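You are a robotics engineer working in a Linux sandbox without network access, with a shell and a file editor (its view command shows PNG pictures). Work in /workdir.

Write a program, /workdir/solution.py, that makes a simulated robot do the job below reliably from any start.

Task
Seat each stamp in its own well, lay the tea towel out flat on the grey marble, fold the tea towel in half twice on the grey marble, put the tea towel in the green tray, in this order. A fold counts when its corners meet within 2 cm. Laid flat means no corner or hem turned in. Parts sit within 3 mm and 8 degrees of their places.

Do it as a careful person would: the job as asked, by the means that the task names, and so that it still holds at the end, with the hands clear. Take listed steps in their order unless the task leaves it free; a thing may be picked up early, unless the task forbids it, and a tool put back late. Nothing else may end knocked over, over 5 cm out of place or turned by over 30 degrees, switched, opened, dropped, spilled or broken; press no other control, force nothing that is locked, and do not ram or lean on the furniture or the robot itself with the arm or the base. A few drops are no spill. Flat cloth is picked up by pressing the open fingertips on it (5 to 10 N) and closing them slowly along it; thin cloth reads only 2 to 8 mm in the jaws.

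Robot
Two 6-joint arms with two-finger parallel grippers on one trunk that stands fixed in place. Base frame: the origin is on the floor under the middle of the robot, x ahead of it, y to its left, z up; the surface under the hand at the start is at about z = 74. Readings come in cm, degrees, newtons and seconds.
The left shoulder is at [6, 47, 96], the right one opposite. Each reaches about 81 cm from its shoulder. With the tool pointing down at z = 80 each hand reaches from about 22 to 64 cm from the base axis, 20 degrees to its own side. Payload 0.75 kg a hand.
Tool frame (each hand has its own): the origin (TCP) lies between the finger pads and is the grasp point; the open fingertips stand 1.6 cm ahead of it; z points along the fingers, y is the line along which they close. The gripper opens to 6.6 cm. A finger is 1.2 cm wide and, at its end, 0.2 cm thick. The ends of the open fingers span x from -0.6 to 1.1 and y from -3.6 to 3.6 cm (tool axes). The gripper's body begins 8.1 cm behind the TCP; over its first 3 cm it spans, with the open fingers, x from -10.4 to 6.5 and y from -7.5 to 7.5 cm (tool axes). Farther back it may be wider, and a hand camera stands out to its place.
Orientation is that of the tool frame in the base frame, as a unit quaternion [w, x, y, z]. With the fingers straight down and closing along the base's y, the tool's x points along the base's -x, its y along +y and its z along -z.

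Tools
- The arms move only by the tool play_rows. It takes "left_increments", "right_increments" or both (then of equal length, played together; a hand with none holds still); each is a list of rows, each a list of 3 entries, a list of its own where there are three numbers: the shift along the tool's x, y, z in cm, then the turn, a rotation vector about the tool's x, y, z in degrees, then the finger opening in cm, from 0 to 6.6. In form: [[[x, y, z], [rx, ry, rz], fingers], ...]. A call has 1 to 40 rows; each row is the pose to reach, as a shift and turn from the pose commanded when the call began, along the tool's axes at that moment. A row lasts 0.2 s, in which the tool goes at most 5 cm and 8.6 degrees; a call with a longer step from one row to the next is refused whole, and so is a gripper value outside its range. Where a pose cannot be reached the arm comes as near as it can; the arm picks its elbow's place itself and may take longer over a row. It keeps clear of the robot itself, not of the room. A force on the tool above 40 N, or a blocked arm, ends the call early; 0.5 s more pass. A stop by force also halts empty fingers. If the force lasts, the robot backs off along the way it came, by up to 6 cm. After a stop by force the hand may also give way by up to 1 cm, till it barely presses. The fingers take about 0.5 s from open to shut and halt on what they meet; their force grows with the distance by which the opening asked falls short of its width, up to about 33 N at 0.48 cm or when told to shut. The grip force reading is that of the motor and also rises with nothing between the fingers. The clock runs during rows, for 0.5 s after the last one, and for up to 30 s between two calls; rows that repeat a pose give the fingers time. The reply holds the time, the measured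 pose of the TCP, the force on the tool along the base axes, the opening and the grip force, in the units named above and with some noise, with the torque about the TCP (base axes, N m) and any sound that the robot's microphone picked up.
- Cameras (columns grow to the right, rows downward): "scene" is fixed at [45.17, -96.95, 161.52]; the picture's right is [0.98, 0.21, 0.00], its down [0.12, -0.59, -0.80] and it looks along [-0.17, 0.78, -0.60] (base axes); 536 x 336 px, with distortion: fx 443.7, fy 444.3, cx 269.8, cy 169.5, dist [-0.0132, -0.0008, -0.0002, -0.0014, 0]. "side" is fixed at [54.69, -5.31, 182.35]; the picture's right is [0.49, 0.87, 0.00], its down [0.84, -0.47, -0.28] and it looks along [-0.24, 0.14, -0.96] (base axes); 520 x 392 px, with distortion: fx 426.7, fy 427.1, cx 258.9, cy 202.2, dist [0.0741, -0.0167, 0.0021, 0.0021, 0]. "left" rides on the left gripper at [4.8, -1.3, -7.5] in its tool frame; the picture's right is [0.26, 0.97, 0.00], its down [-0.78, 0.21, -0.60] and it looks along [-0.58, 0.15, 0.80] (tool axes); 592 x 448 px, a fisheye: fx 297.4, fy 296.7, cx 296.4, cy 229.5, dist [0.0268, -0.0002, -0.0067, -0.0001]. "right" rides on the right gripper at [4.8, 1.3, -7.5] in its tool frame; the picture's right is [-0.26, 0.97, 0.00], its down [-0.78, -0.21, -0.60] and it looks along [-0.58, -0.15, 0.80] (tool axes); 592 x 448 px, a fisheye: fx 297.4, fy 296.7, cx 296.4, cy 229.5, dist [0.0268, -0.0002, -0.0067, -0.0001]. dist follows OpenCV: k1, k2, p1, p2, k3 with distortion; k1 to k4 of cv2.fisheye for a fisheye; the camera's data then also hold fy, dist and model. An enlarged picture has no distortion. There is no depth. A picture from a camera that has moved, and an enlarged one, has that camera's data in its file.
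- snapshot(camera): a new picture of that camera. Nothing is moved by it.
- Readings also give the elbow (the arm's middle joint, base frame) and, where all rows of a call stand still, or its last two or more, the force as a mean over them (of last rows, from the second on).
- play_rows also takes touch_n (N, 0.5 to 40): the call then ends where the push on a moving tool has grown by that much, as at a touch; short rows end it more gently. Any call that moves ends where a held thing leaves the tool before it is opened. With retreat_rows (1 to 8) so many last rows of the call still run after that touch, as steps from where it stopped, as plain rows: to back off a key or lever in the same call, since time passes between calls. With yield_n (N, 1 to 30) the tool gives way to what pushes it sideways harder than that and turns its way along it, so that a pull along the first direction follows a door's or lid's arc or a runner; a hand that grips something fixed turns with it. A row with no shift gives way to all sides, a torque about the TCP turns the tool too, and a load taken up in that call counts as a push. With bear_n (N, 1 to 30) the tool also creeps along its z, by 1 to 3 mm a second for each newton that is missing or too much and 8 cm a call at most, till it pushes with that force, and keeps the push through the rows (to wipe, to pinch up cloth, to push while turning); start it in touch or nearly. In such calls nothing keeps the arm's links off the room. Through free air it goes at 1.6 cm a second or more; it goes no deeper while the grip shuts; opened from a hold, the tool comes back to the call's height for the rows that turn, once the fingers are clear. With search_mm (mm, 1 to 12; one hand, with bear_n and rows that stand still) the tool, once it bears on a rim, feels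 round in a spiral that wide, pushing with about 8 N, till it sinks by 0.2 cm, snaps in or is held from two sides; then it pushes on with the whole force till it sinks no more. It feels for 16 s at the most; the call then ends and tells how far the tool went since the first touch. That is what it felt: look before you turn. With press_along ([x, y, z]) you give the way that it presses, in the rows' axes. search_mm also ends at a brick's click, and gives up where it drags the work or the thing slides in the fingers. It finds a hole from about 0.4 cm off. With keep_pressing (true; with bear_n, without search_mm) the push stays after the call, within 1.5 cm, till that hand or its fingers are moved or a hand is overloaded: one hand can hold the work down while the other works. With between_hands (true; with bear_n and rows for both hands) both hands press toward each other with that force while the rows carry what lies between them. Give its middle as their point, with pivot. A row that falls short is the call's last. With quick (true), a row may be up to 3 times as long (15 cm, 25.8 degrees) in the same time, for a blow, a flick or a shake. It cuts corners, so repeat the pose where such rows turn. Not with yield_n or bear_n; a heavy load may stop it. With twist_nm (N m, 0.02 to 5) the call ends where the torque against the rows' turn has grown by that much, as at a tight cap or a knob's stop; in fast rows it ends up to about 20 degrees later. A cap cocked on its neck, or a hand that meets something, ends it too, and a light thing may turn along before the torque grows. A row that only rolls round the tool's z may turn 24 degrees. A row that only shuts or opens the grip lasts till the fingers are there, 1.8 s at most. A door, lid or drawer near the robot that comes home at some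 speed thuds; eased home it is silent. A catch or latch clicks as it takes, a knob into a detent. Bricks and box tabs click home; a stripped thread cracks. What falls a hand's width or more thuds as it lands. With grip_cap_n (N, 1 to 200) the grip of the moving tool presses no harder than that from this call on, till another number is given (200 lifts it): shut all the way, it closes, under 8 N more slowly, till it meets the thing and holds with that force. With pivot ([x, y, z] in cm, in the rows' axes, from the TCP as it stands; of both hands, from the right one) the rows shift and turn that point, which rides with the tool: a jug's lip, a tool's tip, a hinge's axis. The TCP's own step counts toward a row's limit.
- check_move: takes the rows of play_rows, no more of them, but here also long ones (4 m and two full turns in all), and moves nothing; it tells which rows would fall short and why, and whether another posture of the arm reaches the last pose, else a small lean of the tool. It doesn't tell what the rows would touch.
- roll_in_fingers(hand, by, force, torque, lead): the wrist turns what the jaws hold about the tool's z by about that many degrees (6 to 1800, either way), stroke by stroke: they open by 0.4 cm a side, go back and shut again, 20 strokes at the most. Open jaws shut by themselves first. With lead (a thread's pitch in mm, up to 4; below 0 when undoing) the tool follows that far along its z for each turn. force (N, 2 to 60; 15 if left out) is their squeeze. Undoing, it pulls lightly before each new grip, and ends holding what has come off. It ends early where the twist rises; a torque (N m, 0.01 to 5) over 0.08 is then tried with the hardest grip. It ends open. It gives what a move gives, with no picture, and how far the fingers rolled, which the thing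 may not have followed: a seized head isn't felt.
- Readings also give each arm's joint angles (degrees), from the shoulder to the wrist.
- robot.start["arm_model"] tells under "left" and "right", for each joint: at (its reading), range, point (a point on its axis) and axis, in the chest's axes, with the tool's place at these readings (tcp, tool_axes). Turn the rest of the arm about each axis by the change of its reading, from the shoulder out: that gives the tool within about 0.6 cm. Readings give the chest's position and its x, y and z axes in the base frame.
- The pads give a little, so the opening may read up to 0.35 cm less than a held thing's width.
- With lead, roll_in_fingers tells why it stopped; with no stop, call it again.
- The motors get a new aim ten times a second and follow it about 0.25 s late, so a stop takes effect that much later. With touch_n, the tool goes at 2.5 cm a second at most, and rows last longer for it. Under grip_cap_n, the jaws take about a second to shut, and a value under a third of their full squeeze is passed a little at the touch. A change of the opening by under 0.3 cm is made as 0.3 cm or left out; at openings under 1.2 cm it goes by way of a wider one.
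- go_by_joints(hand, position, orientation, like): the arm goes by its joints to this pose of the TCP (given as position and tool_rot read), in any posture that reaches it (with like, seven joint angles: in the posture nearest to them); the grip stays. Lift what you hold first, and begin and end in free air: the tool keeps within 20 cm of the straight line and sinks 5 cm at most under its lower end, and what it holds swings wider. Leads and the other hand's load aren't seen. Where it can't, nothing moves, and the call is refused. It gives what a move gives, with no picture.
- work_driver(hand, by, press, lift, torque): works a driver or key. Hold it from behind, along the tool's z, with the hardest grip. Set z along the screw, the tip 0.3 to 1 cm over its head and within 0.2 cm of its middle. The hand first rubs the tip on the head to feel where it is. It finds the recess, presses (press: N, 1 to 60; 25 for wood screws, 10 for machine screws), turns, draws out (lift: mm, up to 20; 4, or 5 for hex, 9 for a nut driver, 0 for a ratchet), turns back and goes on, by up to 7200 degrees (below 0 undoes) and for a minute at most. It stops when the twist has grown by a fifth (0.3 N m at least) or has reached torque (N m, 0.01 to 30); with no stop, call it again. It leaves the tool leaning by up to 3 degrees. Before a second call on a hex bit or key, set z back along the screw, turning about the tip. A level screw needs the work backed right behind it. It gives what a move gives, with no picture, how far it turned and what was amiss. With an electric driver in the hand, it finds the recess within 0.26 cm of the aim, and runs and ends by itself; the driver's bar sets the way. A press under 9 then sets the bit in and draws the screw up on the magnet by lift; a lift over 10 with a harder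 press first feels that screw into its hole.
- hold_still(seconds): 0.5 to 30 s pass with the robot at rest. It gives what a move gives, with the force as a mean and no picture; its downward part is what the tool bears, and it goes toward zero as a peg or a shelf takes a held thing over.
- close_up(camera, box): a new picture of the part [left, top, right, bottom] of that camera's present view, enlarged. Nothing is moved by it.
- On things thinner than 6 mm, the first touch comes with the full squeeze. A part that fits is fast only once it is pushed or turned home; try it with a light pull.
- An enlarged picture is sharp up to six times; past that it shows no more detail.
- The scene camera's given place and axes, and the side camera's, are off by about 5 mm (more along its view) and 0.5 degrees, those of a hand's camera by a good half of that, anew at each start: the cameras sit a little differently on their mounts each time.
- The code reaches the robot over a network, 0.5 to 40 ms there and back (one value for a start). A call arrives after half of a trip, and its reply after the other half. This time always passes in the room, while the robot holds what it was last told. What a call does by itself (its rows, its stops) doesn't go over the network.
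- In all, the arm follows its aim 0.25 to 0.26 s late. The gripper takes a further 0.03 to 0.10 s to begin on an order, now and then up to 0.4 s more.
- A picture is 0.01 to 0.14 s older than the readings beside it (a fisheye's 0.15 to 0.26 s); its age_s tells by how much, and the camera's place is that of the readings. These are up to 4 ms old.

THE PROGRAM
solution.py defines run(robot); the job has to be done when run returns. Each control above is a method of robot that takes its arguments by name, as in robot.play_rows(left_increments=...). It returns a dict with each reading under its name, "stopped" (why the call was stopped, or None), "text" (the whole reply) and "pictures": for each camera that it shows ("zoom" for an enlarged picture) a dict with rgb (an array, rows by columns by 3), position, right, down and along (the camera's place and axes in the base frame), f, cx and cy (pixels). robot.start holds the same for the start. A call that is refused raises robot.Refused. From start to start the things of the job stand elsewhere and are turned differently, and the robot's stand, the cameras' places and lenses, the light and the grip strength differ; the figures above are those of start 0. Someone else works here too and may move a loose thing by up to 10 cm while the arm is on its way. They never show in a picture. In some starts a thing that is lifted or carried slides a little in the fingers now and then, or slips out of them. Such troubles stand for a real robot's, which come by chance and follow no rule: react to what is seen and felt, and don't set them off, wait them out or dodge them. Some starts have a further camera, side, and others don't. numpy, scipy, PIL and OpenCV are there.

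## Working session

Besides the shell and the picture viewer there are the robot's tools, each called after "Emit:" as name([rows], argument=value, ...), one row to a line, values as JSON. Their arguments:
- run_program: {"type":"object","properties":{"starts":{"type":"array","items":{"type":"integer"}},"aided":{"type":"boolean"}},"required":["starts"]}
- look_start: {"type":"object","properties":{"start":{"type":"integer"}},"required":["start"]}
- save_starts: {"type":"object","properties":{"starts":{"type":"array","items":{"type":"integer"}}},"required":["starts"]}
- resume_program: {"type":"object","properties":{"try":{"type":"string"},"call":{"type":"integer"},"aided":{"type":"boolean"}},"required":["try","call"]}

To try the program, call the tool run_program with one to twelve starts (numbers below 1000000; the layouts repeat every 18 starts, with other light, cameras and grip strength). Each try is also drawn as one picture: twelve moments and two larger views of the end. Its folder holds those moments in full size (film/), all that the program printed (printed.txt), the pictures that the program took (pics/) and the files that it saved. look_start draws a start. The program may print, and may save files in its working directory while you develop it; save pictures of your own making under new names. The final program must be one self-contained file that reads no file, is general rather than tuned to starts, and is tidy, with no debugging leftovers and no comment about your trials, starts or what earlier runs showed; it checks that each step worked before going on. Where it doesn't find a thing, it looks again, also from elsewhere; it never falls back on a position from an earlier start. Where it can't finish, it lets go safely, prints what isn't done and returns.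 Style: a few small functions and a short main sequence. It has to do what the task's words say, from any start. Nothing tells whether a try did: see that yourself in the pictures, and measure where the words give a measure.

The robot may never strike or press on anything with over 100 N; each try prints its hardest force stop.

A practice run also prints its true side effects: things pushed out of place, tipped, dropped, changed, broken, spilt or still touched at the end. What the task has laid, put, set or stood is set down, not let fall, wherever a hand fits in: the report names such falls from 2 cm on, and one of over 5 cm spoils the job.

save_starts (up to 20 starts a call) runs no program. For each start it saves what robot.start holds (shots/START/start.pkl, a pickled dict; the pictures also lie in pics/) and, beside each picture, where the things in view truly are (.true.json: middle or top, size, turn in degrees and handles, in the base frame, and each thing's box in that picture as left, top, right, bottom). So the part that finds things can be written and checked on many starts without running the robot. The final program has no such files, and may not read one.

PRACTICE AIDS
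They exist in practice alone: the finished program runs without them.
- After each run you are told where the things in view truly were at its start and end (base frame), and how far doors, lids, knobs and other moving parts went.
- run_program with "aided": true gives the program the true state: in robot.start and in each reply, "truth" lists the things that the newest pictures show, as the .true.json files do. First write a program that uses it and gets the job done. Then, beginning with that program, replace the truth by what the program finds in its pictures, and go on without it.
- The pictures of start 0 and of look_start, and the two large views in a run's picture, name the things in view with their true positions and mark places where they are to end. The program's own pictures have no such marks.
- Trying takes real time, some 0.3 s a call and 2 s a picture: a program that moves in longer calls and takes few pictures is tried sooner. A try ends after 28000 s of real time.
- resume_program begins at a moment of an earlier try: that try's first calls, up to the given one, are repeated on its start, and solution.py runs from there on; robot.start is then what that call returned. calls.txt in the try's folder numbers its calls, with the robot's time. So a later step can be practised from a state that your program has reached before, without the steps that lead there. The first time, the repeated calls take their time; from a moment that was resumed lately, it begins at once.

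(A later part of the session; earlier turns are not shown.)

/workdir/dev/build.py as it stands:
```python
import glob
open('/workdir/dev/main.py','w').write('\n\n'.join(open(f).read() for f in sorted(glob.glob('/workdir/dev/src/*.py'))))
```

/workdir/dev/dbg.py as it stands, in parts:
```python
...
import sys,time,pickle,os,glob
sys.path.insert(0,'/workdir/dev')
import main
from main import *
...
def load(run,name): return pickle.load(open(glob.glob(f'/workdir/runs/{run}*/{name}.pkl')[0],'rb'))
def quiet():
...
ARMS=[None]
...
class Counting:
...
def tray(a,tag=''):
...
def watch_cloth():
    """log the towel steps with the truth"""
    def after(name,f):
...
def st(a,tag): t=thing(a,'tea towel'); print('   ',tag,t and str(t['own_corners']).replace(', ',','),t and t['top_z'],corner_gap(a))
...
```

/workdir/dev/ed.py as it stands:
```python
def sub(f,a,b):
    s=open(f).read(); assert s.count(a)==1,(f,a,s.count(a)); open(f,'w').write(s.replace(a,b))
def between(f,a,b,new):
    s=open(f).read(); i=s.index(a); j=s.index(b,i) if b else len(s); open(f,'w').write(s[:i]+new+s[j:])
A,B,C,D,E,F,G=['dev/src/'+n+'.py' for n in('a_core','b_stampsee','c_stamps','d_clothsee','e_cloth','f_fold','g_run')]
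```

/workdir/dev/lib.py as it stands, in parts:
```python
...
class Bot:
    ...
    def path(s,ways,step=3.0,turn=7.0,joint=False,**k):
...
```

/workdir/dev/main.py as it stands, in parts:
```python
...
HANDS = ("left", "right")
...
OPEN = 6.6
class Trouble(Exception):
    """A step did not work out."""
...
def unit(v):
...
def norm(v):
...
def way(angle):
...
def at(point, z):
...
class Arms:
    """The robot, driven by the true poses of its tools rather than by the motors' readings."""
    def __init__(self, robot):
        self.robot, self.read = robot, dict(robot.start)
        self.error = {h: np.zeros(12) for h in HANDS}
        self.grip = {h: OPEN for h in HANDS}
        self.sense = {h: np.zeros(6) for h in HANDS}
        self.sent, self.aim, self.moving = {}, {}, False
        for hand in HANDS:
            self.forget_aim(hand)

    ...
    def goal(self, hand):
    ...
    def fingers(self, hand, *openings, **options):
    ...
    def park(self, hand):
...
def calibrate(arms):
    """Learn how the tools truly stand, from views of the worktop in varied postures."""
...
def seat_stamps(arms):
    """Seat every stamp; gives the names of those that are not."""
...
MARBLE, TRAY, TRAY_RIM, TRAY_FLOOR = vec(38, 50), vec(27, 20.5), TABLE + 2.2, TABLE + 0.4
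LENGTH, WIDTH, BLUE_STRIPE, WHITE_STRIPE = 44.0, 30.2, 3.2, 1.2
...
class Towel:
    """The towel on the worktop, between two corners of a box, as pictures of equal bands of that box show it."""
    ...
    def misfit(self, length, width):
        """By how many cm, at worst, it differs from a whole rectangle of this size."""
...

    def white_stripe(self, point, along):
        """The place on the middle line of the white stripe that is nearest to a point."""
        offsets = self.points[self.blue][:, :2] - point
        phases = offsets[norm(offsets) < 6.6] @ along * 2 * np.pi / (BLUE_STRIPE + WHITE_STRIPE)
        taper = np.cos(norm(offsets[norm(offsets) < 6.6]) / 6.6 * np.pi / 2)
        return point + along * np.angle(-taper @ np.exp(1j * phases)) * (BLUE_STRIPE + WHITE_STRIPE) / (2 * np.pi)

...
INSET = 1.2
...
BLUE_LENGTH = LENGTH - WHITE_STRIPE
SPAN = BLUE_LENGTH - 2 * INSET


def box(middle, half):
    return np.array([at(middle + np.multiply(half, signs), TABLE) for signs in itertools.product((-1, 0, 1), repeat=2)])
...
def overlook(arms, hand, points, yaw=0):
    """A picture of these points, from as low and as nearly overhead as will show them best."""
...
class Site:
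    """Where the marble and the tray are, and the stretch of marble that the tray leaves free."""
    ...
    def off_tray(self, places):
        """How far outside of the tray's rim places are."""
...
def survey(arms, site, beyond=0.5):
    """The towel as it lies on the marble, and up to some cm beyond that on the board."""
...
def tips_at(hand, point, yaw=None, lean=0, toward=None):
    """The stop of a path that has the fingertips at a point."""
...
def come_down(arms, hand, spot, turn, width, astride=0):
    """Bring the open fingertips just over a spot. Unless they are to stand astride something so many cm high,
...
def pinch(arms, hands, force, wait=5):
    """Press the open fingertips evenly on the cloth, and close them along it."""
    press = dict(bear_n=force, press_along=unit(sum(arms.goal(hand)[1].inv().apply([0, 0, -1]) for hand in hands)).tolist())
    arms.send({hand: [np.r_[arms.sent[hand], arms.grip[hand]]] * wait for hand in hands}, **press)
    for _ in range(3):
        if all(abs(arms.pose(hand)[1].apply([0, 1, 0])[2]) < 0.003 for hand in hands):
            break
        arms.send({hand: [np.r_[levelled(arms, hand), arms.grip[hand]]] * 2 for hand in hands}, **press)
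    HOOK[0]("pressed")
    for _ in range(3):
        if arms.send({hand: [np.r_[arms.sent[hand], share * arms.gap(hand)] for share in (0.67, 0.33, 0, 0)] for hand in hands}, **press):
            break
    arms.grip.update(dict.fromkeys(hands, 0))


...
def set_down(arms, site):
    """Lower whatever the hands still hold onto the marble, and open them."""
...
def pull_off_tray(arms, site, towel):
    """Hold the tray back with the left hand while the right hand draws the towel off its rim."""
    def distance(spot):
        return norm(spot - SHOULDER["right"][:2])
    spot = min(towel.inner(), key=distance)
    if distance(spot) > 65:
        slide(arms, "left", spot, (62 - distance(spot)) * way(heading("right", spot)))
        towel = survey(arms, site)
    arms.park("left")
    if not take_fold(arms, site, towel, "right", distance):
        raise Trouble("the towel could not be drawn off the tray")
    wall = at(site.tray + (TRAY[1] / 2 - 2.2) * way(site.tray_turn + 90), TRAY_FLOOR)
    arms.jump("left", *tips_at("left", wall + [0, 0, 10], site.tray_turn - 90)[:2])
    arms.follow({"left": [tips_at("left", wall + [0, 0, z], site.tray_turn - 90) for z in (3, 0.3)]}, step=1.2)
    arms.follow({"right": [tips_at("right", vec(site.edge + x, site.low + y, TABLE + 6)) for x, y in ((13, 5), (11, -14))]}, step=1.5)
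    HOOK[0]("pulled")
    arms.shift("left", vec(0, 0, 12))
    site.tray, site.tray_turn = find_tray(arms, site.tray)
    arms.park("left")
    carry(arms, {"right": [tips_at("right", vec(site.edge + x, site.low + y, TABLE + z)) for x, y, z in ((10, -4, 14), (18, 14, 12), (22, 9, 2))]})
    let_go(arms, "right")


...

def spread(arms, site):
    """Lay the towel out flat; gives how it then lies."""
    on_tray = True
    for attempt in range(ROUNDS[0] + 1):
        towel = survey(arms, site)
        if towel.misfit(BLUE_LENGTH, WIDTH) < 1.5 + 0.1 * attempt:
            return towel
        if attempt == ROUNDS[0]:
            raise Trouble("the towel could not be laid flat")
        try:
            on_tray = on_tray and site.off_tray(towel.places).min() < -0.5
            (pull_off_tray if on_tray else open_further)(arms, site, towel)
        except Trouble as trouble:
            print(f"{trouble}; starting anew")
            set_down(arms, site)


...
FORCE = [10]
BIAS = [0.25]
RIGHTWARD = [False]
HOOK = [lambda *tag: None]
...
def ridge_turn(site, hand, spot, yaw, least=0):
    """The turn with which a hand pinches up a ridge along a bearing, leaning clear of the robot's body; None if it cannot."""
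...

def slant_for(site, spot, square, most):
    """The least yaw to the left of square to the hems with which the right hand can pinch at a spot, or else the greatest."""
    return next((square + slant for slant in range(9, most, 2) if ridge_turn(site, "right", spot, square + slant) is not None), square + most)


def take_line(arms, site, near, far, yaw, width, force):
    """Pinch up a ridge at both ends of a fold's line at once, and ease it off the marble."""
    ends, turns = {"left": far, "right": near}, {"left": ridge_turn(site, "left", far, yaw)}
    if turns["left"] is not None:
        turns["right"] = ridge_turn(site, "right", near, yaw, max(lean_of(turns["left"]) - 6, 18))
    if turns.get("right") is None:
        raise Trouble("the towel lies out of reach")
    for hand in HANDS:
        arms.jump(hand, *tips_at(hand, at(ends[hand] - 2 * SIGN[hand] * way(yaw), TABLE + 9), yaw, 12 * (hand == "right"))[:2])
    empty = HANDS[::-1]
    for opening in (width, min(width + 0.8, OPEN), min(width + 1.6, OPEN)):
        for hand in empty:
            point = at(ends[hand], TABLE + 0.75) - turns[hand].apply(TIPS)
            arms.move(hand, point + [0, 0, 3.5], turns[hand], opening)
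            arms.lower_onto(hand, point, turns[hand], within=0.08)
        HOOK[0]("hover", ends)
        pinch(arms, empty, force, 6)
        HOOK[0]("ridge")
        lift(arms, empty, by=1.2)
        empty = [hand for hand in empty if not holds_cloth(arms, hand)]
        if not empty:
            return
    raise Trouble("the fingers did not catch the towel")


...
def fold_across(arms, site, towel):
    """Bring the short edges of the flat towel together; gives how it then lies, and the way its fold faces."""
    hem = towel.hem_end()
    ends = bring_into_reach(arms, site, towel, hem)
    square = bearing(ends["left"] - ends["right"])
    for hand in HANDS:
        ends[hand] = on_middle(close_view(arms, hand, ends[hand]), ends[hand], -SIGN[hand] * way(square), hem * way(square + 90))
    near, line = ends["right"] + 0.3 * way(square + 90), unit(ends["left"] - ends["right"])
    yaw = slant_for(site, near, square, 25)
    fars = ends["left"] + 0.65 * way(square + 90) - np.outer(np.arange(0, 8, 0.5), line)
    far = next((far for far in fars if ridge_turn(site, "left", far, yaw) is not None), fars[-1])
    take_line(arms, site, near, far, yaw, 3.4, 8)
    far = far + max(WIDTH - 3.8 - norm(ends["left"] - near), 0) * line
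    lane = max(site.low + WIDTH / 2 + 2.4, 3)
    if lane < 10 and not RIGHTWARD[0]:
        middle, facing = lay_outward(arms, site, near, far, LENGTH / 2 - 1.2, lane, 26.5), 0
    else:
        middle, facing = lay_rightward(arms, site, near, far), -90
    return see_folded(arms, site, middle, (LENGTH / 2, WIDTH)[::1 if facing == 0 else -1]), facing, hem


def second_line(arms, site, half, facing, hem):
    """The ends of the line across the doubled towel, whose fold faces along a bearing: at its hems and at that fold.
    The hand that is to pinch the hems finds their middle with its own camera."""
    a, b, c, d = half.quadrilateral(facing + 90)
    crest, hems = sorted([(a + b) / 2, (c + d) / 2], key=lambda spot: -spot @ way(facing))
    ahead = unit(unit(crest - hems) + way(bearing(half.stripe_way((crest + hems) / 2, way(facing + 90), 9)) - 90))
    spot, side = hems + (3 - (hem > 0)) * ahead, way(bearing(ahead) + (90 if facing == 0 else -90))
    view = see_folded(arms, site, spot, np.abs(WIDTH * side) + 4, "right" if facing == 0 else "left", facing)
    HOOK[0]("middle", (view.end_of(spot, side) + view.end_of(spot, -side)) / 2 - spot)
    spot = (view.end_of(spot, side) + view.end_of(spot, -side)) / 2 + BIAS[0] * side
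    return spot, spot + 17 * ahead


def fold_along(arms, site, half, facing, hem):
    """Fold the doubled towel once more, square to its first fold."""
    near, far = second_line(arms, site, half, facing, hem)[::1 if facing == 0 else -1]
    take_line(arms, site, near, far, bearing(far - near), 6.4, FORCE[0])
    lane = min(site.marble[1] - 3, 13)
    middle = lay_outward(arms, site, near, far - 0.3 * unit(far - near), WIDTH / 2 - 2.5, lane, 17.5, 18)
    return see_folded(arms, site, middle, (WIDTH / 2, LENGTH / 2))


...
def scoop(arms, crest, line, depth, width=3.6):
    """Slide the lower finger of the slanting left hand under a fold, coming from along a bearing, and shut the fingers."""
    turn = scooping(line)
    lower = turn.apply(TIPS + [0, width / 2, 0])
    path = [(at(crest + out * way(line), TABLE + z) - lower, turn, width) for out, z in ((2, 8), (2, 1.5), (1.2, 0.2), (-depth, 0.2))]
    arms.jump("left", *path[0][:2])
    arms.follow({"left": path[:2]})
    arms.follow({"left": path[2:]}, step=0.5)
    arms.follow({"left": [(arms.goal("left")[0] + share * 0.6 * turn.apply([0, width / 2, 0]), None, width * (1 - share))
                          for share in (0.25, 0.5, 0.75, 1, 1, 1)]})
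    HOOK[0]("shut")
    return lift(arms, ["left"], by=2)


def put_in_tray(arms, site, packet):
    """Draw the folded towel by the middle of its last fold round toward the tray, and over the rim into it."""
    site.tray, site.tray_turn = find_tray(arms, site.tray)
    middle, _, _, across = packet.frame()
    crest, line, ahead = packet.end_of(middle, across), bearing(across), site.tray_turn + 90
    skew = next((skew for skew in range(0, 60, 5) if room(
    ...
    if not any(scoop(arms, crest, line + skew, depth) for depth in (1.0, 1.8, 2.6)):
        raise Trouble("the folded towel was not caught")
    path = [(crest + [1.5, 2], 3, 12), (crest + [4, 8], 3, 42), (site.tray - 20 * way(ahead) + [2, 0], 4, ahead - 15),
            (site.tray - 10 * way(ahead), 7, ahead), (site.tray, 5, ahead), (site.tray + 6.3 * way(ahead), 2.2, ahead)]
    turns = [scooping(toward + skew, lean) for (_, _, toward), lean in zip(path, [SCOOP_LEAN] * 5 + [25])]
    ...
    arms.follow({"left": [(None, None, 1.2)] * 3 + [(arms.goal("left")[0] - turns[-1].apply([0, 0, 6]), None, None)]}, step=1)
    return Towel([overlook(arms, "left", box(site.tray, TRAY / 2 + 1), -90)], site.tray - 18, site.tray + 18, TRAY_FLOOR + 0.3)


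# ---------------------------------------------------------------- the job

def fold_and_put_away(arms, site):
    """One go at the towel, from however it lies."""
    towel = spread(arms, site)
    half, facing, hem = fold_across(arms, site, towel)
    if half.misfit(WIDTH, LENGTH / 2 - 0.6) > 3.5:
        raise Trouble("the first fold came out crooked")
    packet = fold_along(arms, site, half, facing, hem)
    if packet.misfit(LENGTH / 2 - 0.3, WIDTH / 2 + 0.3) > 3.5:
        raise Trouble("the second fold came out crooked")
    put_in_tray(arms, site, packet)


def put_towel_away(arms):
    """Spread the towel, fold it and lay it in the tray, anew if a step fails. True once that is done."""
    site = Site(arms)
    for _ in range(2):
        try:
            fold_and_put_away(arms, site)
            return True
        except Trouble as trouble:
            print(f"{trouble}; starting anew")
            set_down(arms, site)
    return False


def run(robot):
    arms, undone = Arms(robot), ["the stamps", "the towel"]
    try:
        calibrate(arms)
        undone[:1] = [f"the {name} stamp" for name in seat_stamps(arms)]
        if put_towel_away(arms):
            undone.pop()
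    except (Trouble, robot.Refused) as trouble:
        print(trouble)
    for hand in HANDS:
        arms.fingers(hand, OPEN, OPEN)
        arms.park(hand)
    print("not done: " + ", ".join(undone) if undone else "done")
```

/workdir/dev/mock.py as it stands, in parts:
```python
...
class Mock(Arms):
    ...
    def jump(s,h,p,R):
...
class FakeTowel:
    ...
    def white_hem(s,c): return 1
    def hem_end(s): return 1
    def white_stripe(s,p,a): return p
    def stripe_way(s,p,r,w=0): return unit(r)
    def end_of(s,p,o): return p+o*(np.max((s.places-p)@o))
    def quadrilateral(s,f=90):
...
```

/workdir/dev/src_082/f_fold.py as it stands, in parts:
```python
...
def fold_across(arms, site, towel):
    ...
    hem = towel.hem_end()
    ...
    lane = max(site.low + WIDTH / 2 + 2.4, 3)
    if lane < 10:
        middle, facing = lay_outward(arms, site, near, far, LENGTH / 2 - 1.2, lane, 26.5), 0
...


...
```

View /tmp/a.png

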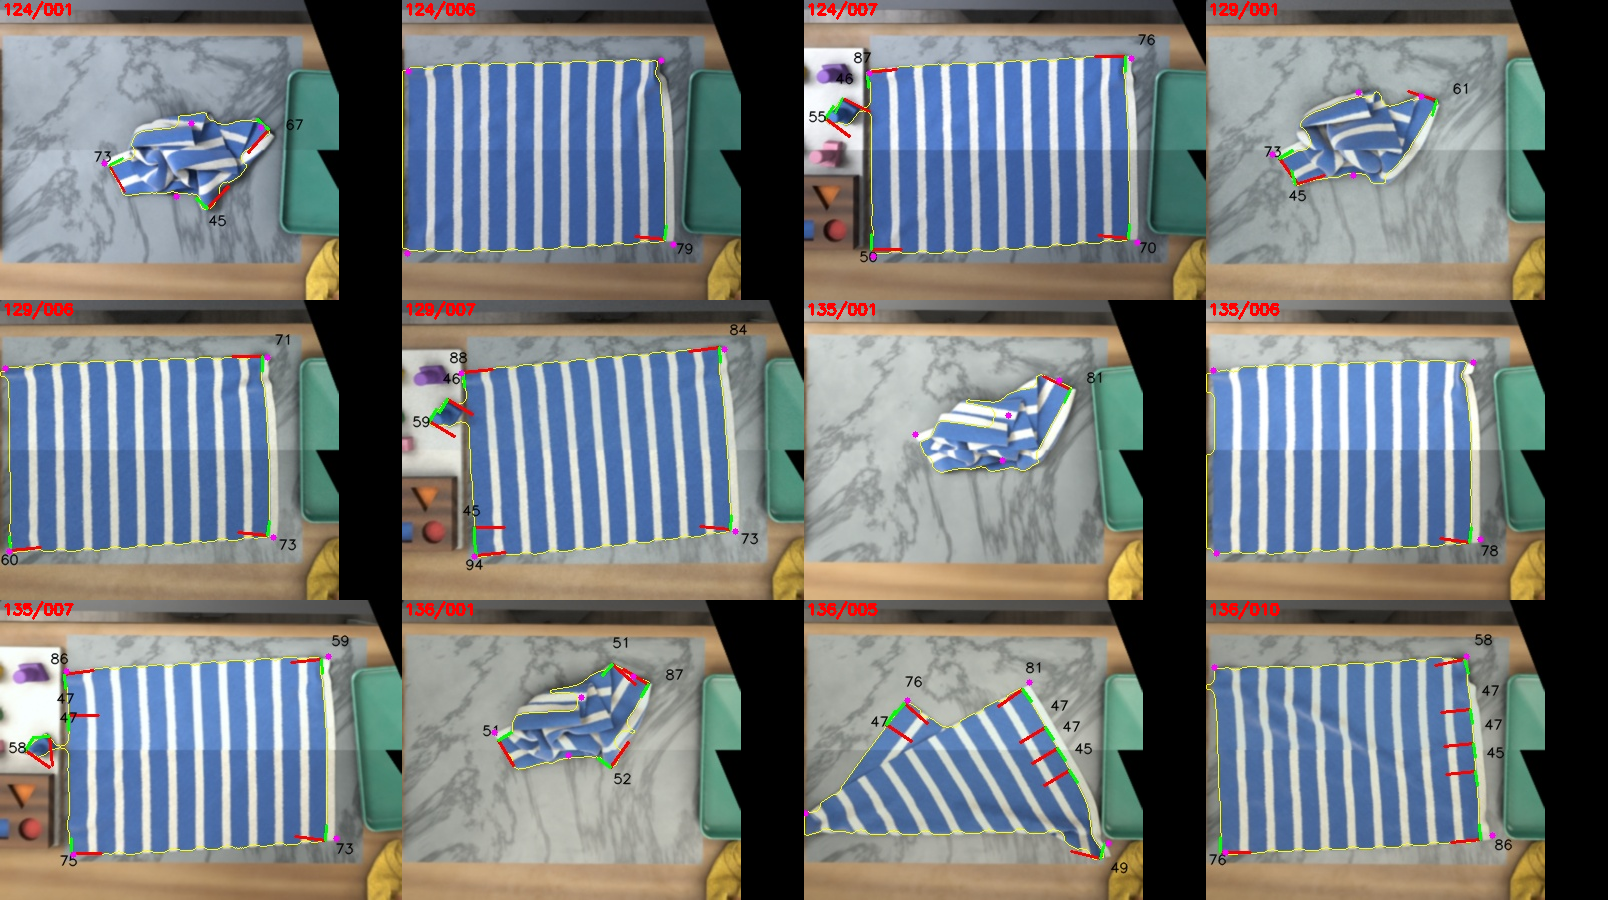

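```bash
cd /workdir && for s in 124 129 133 136 131 137; do grep -A4 -m1 "  hover" runs/083_start$s/log.txt | grep -o "hover left.*roll[^h]*\|pinch right.*lean [0-9]*\|pinch left.*lean [0-9]*" | cut -c1-100 | tr '\n' ' '; echo; done; grep -B2 -A3 "note: 23" runs/083_start129/log.txt | cut -c1-200; grep -n "23[0-3]\." runs/083_start129/calls.txt | head; sed -n 70,140p dev/mock.py
```

```text
hover left [ 0.09 -0.09  0.83] roll -0.3      pinch right spot [28.  12.4] miss [0.5 0.7 0.3] lean 27 pinch left spot [54.9 13.4] miss [ 0.3 -0.7  0.2] lean 6 
hover left [0.05 0.05 0.74] roll -0.0      pinch right spot [27.6 12.3] miss [0.3 0.4 0.3] lean 23 pinch left spot [54.4 14.7] miss [ 0.3 -0.7  0. ] lean 1 
hover left [ 0.03 -0.04  0.77] roll -0.2 right [ 0.   -0.05  0.6 ] roll 0.2      pinch right spot [28.9 12.7] miss [0.8 0.9 0.3] lean 28 pinch left spot [55.8 14.5] miss [ 0.4 -0.7  0.1] lean 7 
hover left [0.07 0.02 0.85] roll -0.1 right [0.06 0.13 0.83] roll 0.1      pinch right spot [29.2 13. ] miss [0.8 1.  0.5] lean 32 pinch left spot [55.3 15. ] miss [ 0.2 -0.6  0. ] lean 3 
hover left [ 0.04 -0.05  0.77] roll -0.2 right [0.1  0.06 0.7 ] roll 0.3      pinch right spot [27.7 11.9] miss [0.8 0.9 0.3] lean 23 pinch left spot [54.5 13.4] miss [ 0.4 -0.7  0.2] lean 5 
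hover left [ 0.   -0.05  0.85] roll -0.1 right [0.01 0.01 0.76] roll 0.2      pinch right spot [28.5 12.2] miss [0.6 0.9 0.6] lean 31 pinch left spot [55.3 13.5] miss [ 0.4 -0.6  0.3] lean 7 
[211s/624] slide right [28.3   6.76] [ 0.03 -2.2 ] [[24.1,33.4,74.1],[28.0,-10.4,74.2],[58.6,-8.3,74.5],[54.4,35.2,74.2]] 0.98 top 75.0
[221s/639] survey sides [51.29 30.51 46.2  31.55] misfit 8.43 12.65 hem 1 [[24.1,33.4,74.1],[28.0,-10.4,74.2],[58.6,-8.3,74.5],[54.4,35.2,74.2]] 0.98 top 75.0
   note: 232.5 play_rows ["right hand out of reach, approached as far as the arm can: row 3 (row 3: the arm would meet the robot's body; short by 0.4 cm and 0.0 degrees)"]
     hover left [0.05 0.05 0.74] roll -0.0     hover [[24.1,33.4,74.1],[28.0,-10.4,74.2],[58.6,-8.3,74.5],[54.4,35.2,74.2]] 75.0 MAX 54.1 01/23 44.0 43.7 03/12 30.4 30.7
     pressed left [ 0.41 -0.5   0.07] roll 0.1 right [0.09 0.26 0.26] roll 0.2     pressed [[24.3,33.3,74.2],[27.8,-10.1,74.2],[58.6,-8.3,74.5],[54.5,35.0,74.2]] 75.0 MAX 53.9 01/23 43.5 43.5 03/12 30
[247s/695] pinch right spot [27.6 12.3] miss [0.3 0.4 0.3] lean 23 w 3.4 gap 0.22 roll 0.17 nearest c0 20.3 
152:152 230.3 s go_by_joints
153:153 231.4 s play_rows
154:154 232.5 s play_rows
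155:155 233.6 s play_rows
def take_fold(a,s,t,h,n):
    p=vec(38,s.marble[1]+18) if h=='left' else vec(38,7); g=reach_for(s,h,p,heading(h,p))
    a.jump(h,*tips_at(h,at(p,88))[:2]); return pick_up(a,h,*g,5.5,1.4)
main.take_fold=take_fold
if __name__=='__main__':
  for yc,main.RIGHTWARD[0] in ((15,0),(15,1),(25,0),(5,0),(5,1)):
    print('yc',yc,main.RIGHTWARD); a=Mock(); s=site_for(yc); low=s.low; lane=np.clip(low+3,-8,-2)
    A=C((40.5,yc-9-3*(yc==5)),35,1); B=C((31,low+13),58,-1)
    main.Towel=lambda *k:FakeTowel(vec(40,yc),(20,36),cs=[B])
    NEXT[:]=[A,B]; a=Mock()
    try: open_further(a,s,FakeTowel(vec(40,yc+1),(4,30),cs=[A])); print('  left over',len(NEXT))
    except Trouble as e: print('TROUBLE',e)
    for near in (1,0):
        x=27 if near else 56; E=[C((x,low+44),-90,1 if near else -1),C((x,low+1.5),90,-1 if near else 1)]
        print('  edge',near); NEXT[:]=E[::-1]; a=Mock()
        try: open_further(a,s,FakeTowel(vec(40,yc+1),(4,30),cs=E))
        except (Trouble,Exception) as e: print('TROUBLE',repr(e))
    print('  shake'); a=Mock(); shake_out(a,s,None)
    if yc==15: main.slide=globals().setdefault('SL',main.slide); print('  tray'); a=Mock(); main.survey=lambda *k:None; main.find_tray=lambda a,n:(n,0); pull_off_tray(a,s,FakeTowel(vec(42,23),(1,20)))
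    print('  folds'); a=Mock(); a.park('right')
    main.close_view=lambda a,h,p:(view_from_above(a,h,p,88),FakeTowel(p,(4.4,4.4)))[1]
    main.on_middle=lambda t,p,o,h:p
    ENDS={'right':vec(29.3,s.middle-0.9),'left':vec(55.3,s.middle)}
    main.middle_line=lambda t,h:dict(ENDS)
    SL=globals().setdefault('SL',main.slide); TG=globals().setdefault('TG',main.tug)
    def sl(a,hand,end,shift): SL(a,hand,end,shift); ENDS[hand]=ENDS[hand]+shift; print('   slide',hand,shift)
    def tg(a,site,c,shift): TG(a,site,c,shift); ENDS['right']=vec(30,13); ENDS['left']=vec(53.3,20); print('   tug',shift)
    main.slide=sl; main.tug=tg; TL=globals().setdefault('TL',main.take_line); main.take_line=lambda a,s,e,f,y,*k:(print('   line',e,f,round(y)),TL(a,s,e,f,y,*k),print('   leans',[round(lean_of(a.goal(h)[1])) for h in HANDS])); FT=FakeTowel(vec(41.8,s.middle),(31,42.8)); main.survey=lambda *k:FT
    main.see_folded=lambda a,s,near,size,*k:(a.park('right'),FakeTowel(near,size))[1]
    main.find_tray=lambda a,n:(n,0); main.Towel=lambda *k:None
    try:
        half,facing,hem=fold_across(a,s,FT); print('   half',half.mid,facing); pk=fold_along(a,s,half,facing,hem); put_in_tray(a,s,pk); print('  ok',pk.mid)
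    except Trouble as e: print('TROUBLE',e)
```

```bash
cd /workdir && cp -r dev/src dev/src_083 && cat > /tmp/e.py <<'E'
import sys; sys.path.insert(0,'dev')
from ed import *
sub(D,'''    def white_stripe(self''','''    def skew(self):
        """By how many degrees its stripes are turned to the left from square to its long sides."""
        a, b, c, d = self.quadrilateral()
        return np.degrees(np.arcsin(unit(a - b + d - c) @ self.stripe_way(self.places.mean(0), [1, 0], LENGTH)))

    def white_stripe(self''')
sub(E,'''    HOOK[0]("pressed")\n''','')
sub(E,'''    HOOK[0]("pulled")\n''','')
between(E,'def spread(arms, site):',None,'''def spread(arms, site):
    """Lay the towel out flat; gives how it then lies."""
    on_tray = True
    while True:
        towel = survey(arms, site)
        if towel.misfit(BLUE_LENGTH, WIDTH) < (1.6 if arms.read["time"] < PATIENCE else 2.5):
            return towel
        if arms.read["time"] > LAST_ROUND:
            raise Trouble("the towel could not be laid flat")
        try:
            on_tray = on_tray and site.off_tray(towel.places).min() < -0.5
            (pull_off_tray if on_tray else open_further)(arms, site, towel)
        except Trouble as trouble:
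            print(f"{trouble}; starting anew")
            set_down(arms, site)
''')
sub(E,'''SPAN = BLUE_LENGTH - 2 * INSET
''','''SPAN = BLUE_LENGTH - 2 * INSET
PATIENCE = 720  # seconds within which an untidy result is done anew
LAST_ROUND = 850  # seconds within which another go at spreading is begun
''')
sub(F,'''        HOOK[0]("hover", ends)\n''','')
sub(F,'''        HOOK[0]("ridge")\n''','')
sub(F,'''    HOOK[0]("shut")\n''','')
sub(F,'''    HOOK[0]("middle", (view.end_of(spot, side) + view.end_of(spot, -side)) / 2 - spot)\n''','')
sub(F,'+ BIAS[0] * side','+ 0.12 * side')
sub(F,'6.4, FORCE[0])','6.4, 10)')
sub(F,'if lane < 10 and not RIGHTWARD[0]:','if lane < 10:')
sub(F,'''    for hand in HANDS:
        arms.jump(hand, *tips_at(hand, at(ends[hand] - 2''','''    for hand in sorted(HANDS, key=lambda hand: norm(arms.goal(hand)[0][:2] - ends[hand])):
        arms.jump(hand, *tips_at(hand, at(ends[hand] - 2''')
sub(F,'''    """Bring the short edges of the flat towel together; gives how it then lies, and the way its fold faces."""
    hem = towel.hem_end()
''','''    """Bring the short edges of the flat towel together; gives how it then lies, and the way its fold faces.
    Where the weave is skewed, the fold's line is turned against that."""
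    hem, against = towel.hem_end(), np.interp(towel.skew(), (-1.2, 0), (0, 0.6))
''')
sub(F,'ends["right"] + 0.3 * way(square + 90)','ends["right"] + (0.3 + against) * way(square + 90)')
sub(F,'ends["left"] + 0.65 * way(square + 90)','ends["left"] + (0.65 - against) * way(square + 90)')
sub(F,'''(site.tray - 20 * way(ahead) + [2, 0], 4, ahead - 15),
            (site.tray - 10 * way(ahead), 7, ahead), (site.tray, 5, ahead), (site.tray + 6.3 * way(ahead), 2.2, ahead)]''','''(site.tray - 20 * way(ahead) + [1, 0], 4, ahead - 17)]
    path += [(site.tray + out * way(ahead), z, ahead - 4) for out, z in ((-10, 7), (0, 5), (6.7, 2.2))]''')
sub(F,'''    return Towel([overlook(arms, "left", box(site.tray, TRAY / 2 + 1), -90)], site.tray - 18, site.tray + 18, TRAY_FLOOR + 0.3)
''','''    stowed = Towel([overlook(arms, "left", box(site.tray, TRAY / 2 + 1), -90)], site.tray - 24, site.tray + 24, TRAY_FLOOR + 0.3)
    if np.mean(site.off_tray(stowed.places) < 0) < 0.8:
        raise Trouble("the towel did not go into the tray")
''')
open(G,'w').write('''# ---------------------------------------------------------------- the job

def fold_and_put_away(arms, site):
    """One go at the towel, from however it lies; gives what is then still amiss."""
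    amiss = []

    def check(crooked, fold):
        if crooked and arms.read["time"] < PATIENCE:
            raise Trouble(f"the {fold} fold came out crooked")
        amiss.extend([f"a neat {fold} fold"] * int(crooked))
    half, facing, hem = fold_across(arms, site, spread(arms, site))
    check(half.misfit(WIDTH, LENGTH / 2) > 2.0, "first")
    packet = fold_along(arms, site, half, facing, hem)
    check(packet.misfit(LENGTH / 2, WIDTH / 2) > 1.6, "second")
    put_in_tray(arms, site, packet)
    return amiss


def put_towel_away(arms):
    """Spread the towel, fold it and lay it in the tray, anew if a step fails; gives what is not done."""
    site = Site(arms)
    for _ in range(5):
        try:
            return fold_and_put_away(arms, site)
        except (Trouble, arms.robot.Refused) as trouble:
            print(trouble)
            set_down(arms, site)
        if arms.read["time"] > LAST_ROUND:
            break
    return ["the towel"]


def run(robot):
    arms, stamps, towel = Arms(robot), ["the stamps"], ["the towel"]
    try:
        calibrate(arms)
        stamps = [f"the {name} stamp" for name in seat_stamps(arms)]
        towel = put_towel_away(arms)
    except (Trouble, robot.Refused) as trouble:
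        print(trouble)
    for hand in HANDS:
        arms.fingers(hand, OPEN, OPEN)
        arms.park(hand)
    print("not done: " + ", ".join(stamps + towel) if stamps + towel else "done")
''')
E
python3 /tmp/e.py && python3 dev/build.py && grep -n "HOOK\|ROUNDS\|FORCE\|BIAS\|RIGHTWARD" dev/main.py; sed -i 's/for yc,main.RIGHTWARD\[0\] in ((15,0),(15,1),(25,0),(5,0),(5,1)):/for yc in (15,25,5):/; s/print(.yc.,yc,main.RIGHTWARD)/print("yc",yc)/; s/    def hem_end(s): return 1/    def hem_end(s): return 1\n    def skew(s): return 0.3/; s/main.find_tray=lambda a,n:(n,0); main.Towel=lambda \*k:None/main.find_tray=lambda a,n:(n,0); main.Towel=lambda *k:FakeTowel(s.tray,(20,15))/' dev/mock.py && python3 -W ignore dev/mock.py 2>&1 | grep -A14 folds | cut -c1-150; python3 -m pyflakes dev/main.py; cat dev/src/b_stampsee.py | head -60
```

```text
  folds
   line [29.3 13.3] [55.3 13.3] 19
   leans [6, 34]
   half [37.1  7.5] 0
   line [28.1  7.6] [45.1  7.6] 0
   leans [0, 18]
   NEAR ['send', 'carry_line'] 18.6
  ok [32.2 12. ]
yc 25
   KEEPOUT ['send', 'let_go'] left 0.5 [26.5 41.4 78.4]
   KEEPOUT ['send', 'let_go'] left 0.5 [26.5 41.4 78.4]
  left over 0
  edge 1
   KEEPOUT ['send', 'let_go'] left 0.8 [26.2 41.2 78.4]
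   KEEPOUT ['send', 'let_go'] left 0.8 [26.2 41.2 78.4]
--
  folds
   tug [ 7.1 -8.6]
   line [29.7 13.9] [53.3 20. ] 26
   leans [0, 30]
   half [40.2 12.5] -90
   line [40.1  4.5] [40.1 21.5] 90
   leans [0, 18]
  ok [32.2 13. ]
yc 5
  left over 0
  edge 1
  edge 0
  shake
  folds
   line [29.3  3.3] [51.3  3.2] 11
   leans [26, 20]
   half [37.1  3. ] 0
   line [28.1  3.1] [45.1  3.1] 0
   leans [2, 18]
   NEAR ['send', 'carry_line'] 18.8
   NEAR ['send', 'carry_line'] 18.2
  ok [32.2  2. ]
# ---------------------------------------------------------------- seeing stamps and wells

def ring(rx, ry_, count=24, start=0):
    return way(start + np.arange(count) * 360 / count).T * [rx, ry_]


# name: outline of the foot as it lies in its well, the turn after which it looks the same, the well in the holder
STAMPS = {
    "oblong": (ring(1.71, 2.99, 4, 45), 180, (-2.8, -6.4)),
    "three-sided": (ring(2.485, 2.485, 3), 120, (-3.1, 6.2)),
    "round": (ring(1.75, 1.75), 1, (2.7, 7.5)),
    "square": (ring(2.205, 2.205, 4, 45), 90, (2.7, 2.5)),
    "six-sided": (ring(1.95, 1.95, 6, 30), 60, (2.7, -2.5)),
    "oval": (ring(2.17, 1.355), 180, (2.7, -7.5)),
    "diamond": (ring(1.68, 2.58, 4), 180, (-2.8, 0)),
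}
# logarithms of red and of blue over green, in shade and in glare
TINTS = {
    "oblong": [(0.44, 0.1), (0.25, 0.13)],
    "three-sided": [(0.55, -0.8), (0.4, -0.58)],
    "round": [(0.9, -0.1), (0.7, -0.03)],
    "square": [(-0.37, 0.4)],
    "six-sided": [(0.18, -0.95), (0.0, -0.55)],
    "oval": [(-0.46, -0.45), (-0.35, -0.33)],
    "diamond": [(0.37, 0.52)],
    "other": [(0, 0), (0.08, -0.06), (0.19, -0.2), (0.3, -0.17), (0.25, -0.38), (-0.58, 0.1)],
}
BOARD, RIM, WELL_FLOOR = TABLE + 1.0, TABLE + 2.7, TABLE + 1.8
FOOT, STAMP_HEIGHT, KNOB, CLEARANCE = 1.18, 4.27, 1.05, 0.1


def tints(rgb):
    """Which of TINTS each pixel has; -1 where it is too dark or too glaring to tell."""
    smooth = cv2.GaussianBlur(np.asarray(rgb), (0, 0), 0.8)
    level = np.log(smooth + np.float32(10))
    brightest = smooth.max(2)
    chroma = (level[..., ::2] - level[..., 1:2]) * np.interp(brightest, (200, 245), (1, 1.4))[..., None]
    label = np.argmin([np.min([norm(chroma - np.float32(tint)) for tint in shades], 0) for shades in TINTS.values()], 0)
    plain = label == len(STAMPS)
    return np.where((brightest < np.where(plain, 70, 35)) | (plain & (brightest > 250) & (smooth.min(2) < 215)), -1, label)


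def prism(outline, *heights):
    return np.vstack([np.c_[outline, np.full(len(outline), z)] for z in heights])


def stamp_solids(name, sunk=False):
    knob = np.vstack([prism(ring(KNOB, KNOB), FOOT, STAMP_HEIGHT - 0.2), prism(ring(KNOB - 0.15, KNOB - 0.15), STAMP_HEIGHT)])
    return [prism(STAMPS[name][0], RIM - WELL_FLOOR if sunk else 0, FOOT), knob]


def well_rim(name):
    """The opening of a well, in the holder's frame."""
    foot, _, centre = STAMPS[name]
    sides = np.roll(foot, -1, 0) - foot
    outward = sides[:, ::-1] * [1, -1] / norm(sides)[:, None]
    before = np.roll(outward, 1, 0)
    return prism(foot + centre + CLEARANCE * (outward + before) / (1 + (outward * before).sum(1))[:, None], 0)
python3.13: No module named pyflakes
```

```bash
cd /workdir && tail -5 runs/080_start116/log.txt | cut -c1-220; grep -A8 "CHECKPOINT flat" runs/082_start134/log.txt | cut -c1-220; cat > /tmp/e.py <<'E'
import sys; sys.path.insert(0,'dev')
from ed import *
sub(F,'''def take_line(arms, site, near, far, yaw, width, force):
    """Pinch up a ridge at both ends of a fold's line at once, and ease it off the marble."""
    ends, turns = {"left": far, "right": near}, {"left": ridge_turn(site, "left", far, yaw)}
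    if turns["left"] is not None:
''','''def far_turn(site, spot, yaw):
    """The same for the left hand, which may turn toward its own heading to reach farther."""
    return next((turn for less in range(0, 25, 4) if (turn := ridge_turn(site, "left", spot, yaw - less)) is not None), None)


def take_line(arms, site, near, far, yaw, width, force):
    """Pinch up a ridge at both ends of a fold's line at once, and ease it off the marble."""
    ends, turns = {"left": far, "right": near}, {"left": far_turn(site, far, yaw)}
    if turns["left"] is not None:
''')
sub(F,'''if ridge_turn(site, "left", far, yaw) is not None), fars[-1])''','''if far_turn(site, far, yaw) is not None), fars[-1])''')
s=open(F).read()
i=s.index('def slant_for'); j=s.index('def far_turn'); k=s.index('def take_line')
open(F,'w').write(s[:i]+s[j:k]+s[i:j]+s[k:])
E
python3 /tmp/e.py && python3 dev/build.py && python3 -W ignore dev/mock.py 2>&1 | grep -A9 folds | cut -c1-150 | tail -10
```

```text
[239s/793] pinch left spot [53.1  3.4] miss [1.3 1.3 3.5] lean 19 w 3.4 gap 0.0 roll -0.8 nearest c3 20.8 
[239s/0] pinch right spot [29.   2.4] miss [0.1 1.2 8.5] lean 1 w 3.4 gap 0.0 roll -0.07 nearest c0 22.5 [[25.8,24.3,74.1],[26.9,-19.2,74.1],[58.1,-19.1,74.4],[55.9,25.1,74.1]]
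   note: 240.1 play_rows ['right hand out of reach, approached as far as the arm can: row 2 (row 2: the arm would meet the other arm; short by 1.3 cm and 1.0 degrees)']
[240s/794] lift False [0.0, 0.0] [[25.8,24.3,74.1],[26.9,-19.2,74.1],[58.1,-19.1,74.4],[55.9,25.1,74.1]] 0.98 top 75.2
TROUBLE the fingers did not catch the towel
CHECKPOINT flat call 133 time 194.8
     hover left [0.03 0.   0.72] roll -0.1 right [0.15 0.12 0.81] roll 0.2     hover [[26.0,25.1,74.7],[26.8,-18.4,74.1],[57.9,-18.4,74.7],[56.0,25.6,74.1]] 75.2 MAX 53.9 01/23 43.5 44.0 03/12 30.0 31.1
     pressed left [ 0.58 -0.42  0.45] roll 0.0 right [0.38 0.56 0.32] roll 0.0     pressed [[26.6,25.1,74.8],[26.8,-18.1,74.1],[57.7,-18.6,74.7],[56.7,25.1,74.1]] 75.1 MAX 53.6 01/23 43.2 43.7 03/12 30.1 30.9
[223s/692] pinch right spot [29.1  3.6] miss [0.6 0.7 0.4] lean 19 w 3.4 gap 0.24 roll 0.01 nearest c1 20.0 
[223s/0] pinch left spot [52.6  4. ] miss [ 0.6 -0.6  0.5] lean 25 w 3.4 gap 0.24 roll -0.44 nearest c3 20.3 [[27.9,24.6,74.7],[26.1,-15.4,74.1],[57.2,-17.3,74.7],[58.0,23.1,74.1]]
    ridge [[27.9,24.6,74.7],[26.1,-15.4,74.1],[57.2,-17.3,74.7],[58.0,23.1,74.1]] 77.8 MAX 51.1 01/23 40.0 40.4 03/12 30.1 31.2
[224s/697] lift True [0.22, 0.24] [[27.3,25.0,74.6],[26.2,-15.5,74.1],[57.3,-16.9,74.7],[57.9,23.1,74.1]] 0.9 top 77.6
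[242s/777] let_go left right [[26.4,-11.5,74.7],[26.1,-10.2,74.1],[28.8,18.6,74.9],[26.5,19.1,74.1]] 0.48 top 76.0
[248s/784] see_folded sides [30.27 21.28 30.4  20.5 ] misfit 1.2 [[26.4,-11.5,74.7],[26.1,-10.2,74.1],[28.8,18.6,74.9],[26.5,19.1,74.1]] 0.48 top 76.0 MAX 30.6 01/23 1.5 2.5 03/12 30.6 28.9
--
  folds
   line [29.3  3.3] [55.3  3.3] 11
   leans [26, 20]
   half [37.1  3. ] 0
   line [28.1  3.1] [45.1  3.1] 0
   leans [2, 18]
   NEAR ['send', 'carry_line'] 18.8
   NEAR ['send', 'carry_line'] 18.2
  ok [32.2  2. ]
```

```bash
cd /workdir && cat > dev/embed.py <<'E'
"""solution.py = the program with the practice logging built in (reads no file)"""
import sys
src=open('/workdir/dev/main.py').read(); dbg=open('/workdir/dev/dbg.py').read().replace("sys.path.insert(0,'/workdir/dev')\n",'')
driver=open(sys.argv[1] if len(sys.argv)>1 else '/workdir/dev/driver.py').read()
open('/workdir/solution.py','w').write(f"import sys,types\nmain=types.ModuleType('main'); sys.modules['main']=main\nexec({src!r},main.__dict__)\nmain.HOOK=[None]\n"+dbg+driver)
E
cat > dev/driver.py <<'E'

def run(robot):
    if 'truth' not in robot.start: return main.run(robot)
    quiet(); r=Counting(robot); watch_cloth()
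    def wrap_(name,before=None,after=None):
        f=getattr(main,name)
        def g(*a,**k):
            ARMS[0]=a[0]
            if before: before(*a)
            out=f(*a,**k)
            if after: after(out,*a)
            return out
        setattr(main,name,g)
    wrap_('calibrate')
    wrap_('seat_stamps',after=lambda out,a:print(f'[{a.read["time"]:.0f}s] stamps left',out))
    def line(a,site,near,far,*x):
        SP.update(left=(far,x[1]),right=(near,x[1])); print('     line',near,far,round(x[0]))
    SP=main.come_down.__closure__ and [c.cell_contents for f in [c.cell_contents for c in main.come_down.__closure__ if callable(c.cell_contents) and c.cell_contents.__name__=='cd'] for c in f.__closure__ if isinstance(c.cell_contents,dict)][0]
    wrap_('take_line',line)
    wrap_('fold_across',lambda a,site,t:print('     skew',round(t.skew(),2)))
    wrap_('put_in_tray',after=lambda out,a,*x:(st(a,'end'),tray(a)))
    try: main.run(r)
    finally: sys.stdout.flush()
E
python3 dev/embed.py && cat > /tmp/t.py <<'E'
import pickle,importlib.util,os,sys
os.chdir('/tmp'); sp=importlib.util.spec_from_file_location('s','/workdir/solution.py'); m=importlib.util.module_from_spec(sp); sp.loader.exec_module(m)
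class R:
    Refused=KeyError
    start=dict(pickle.load(open('/workdir/shots/150/start.pkl','rb')),truth=[])
    def __getattr__(s,n):
        def f(**k): raise KeyboardInterrupt(n)
        return f
try: m.run(R())
except KeyboardInterrupt as e: print('ok',e,file=sys.stderr)
E
python3 /tmp/t.py
```

```text
ok go_by_joints
```

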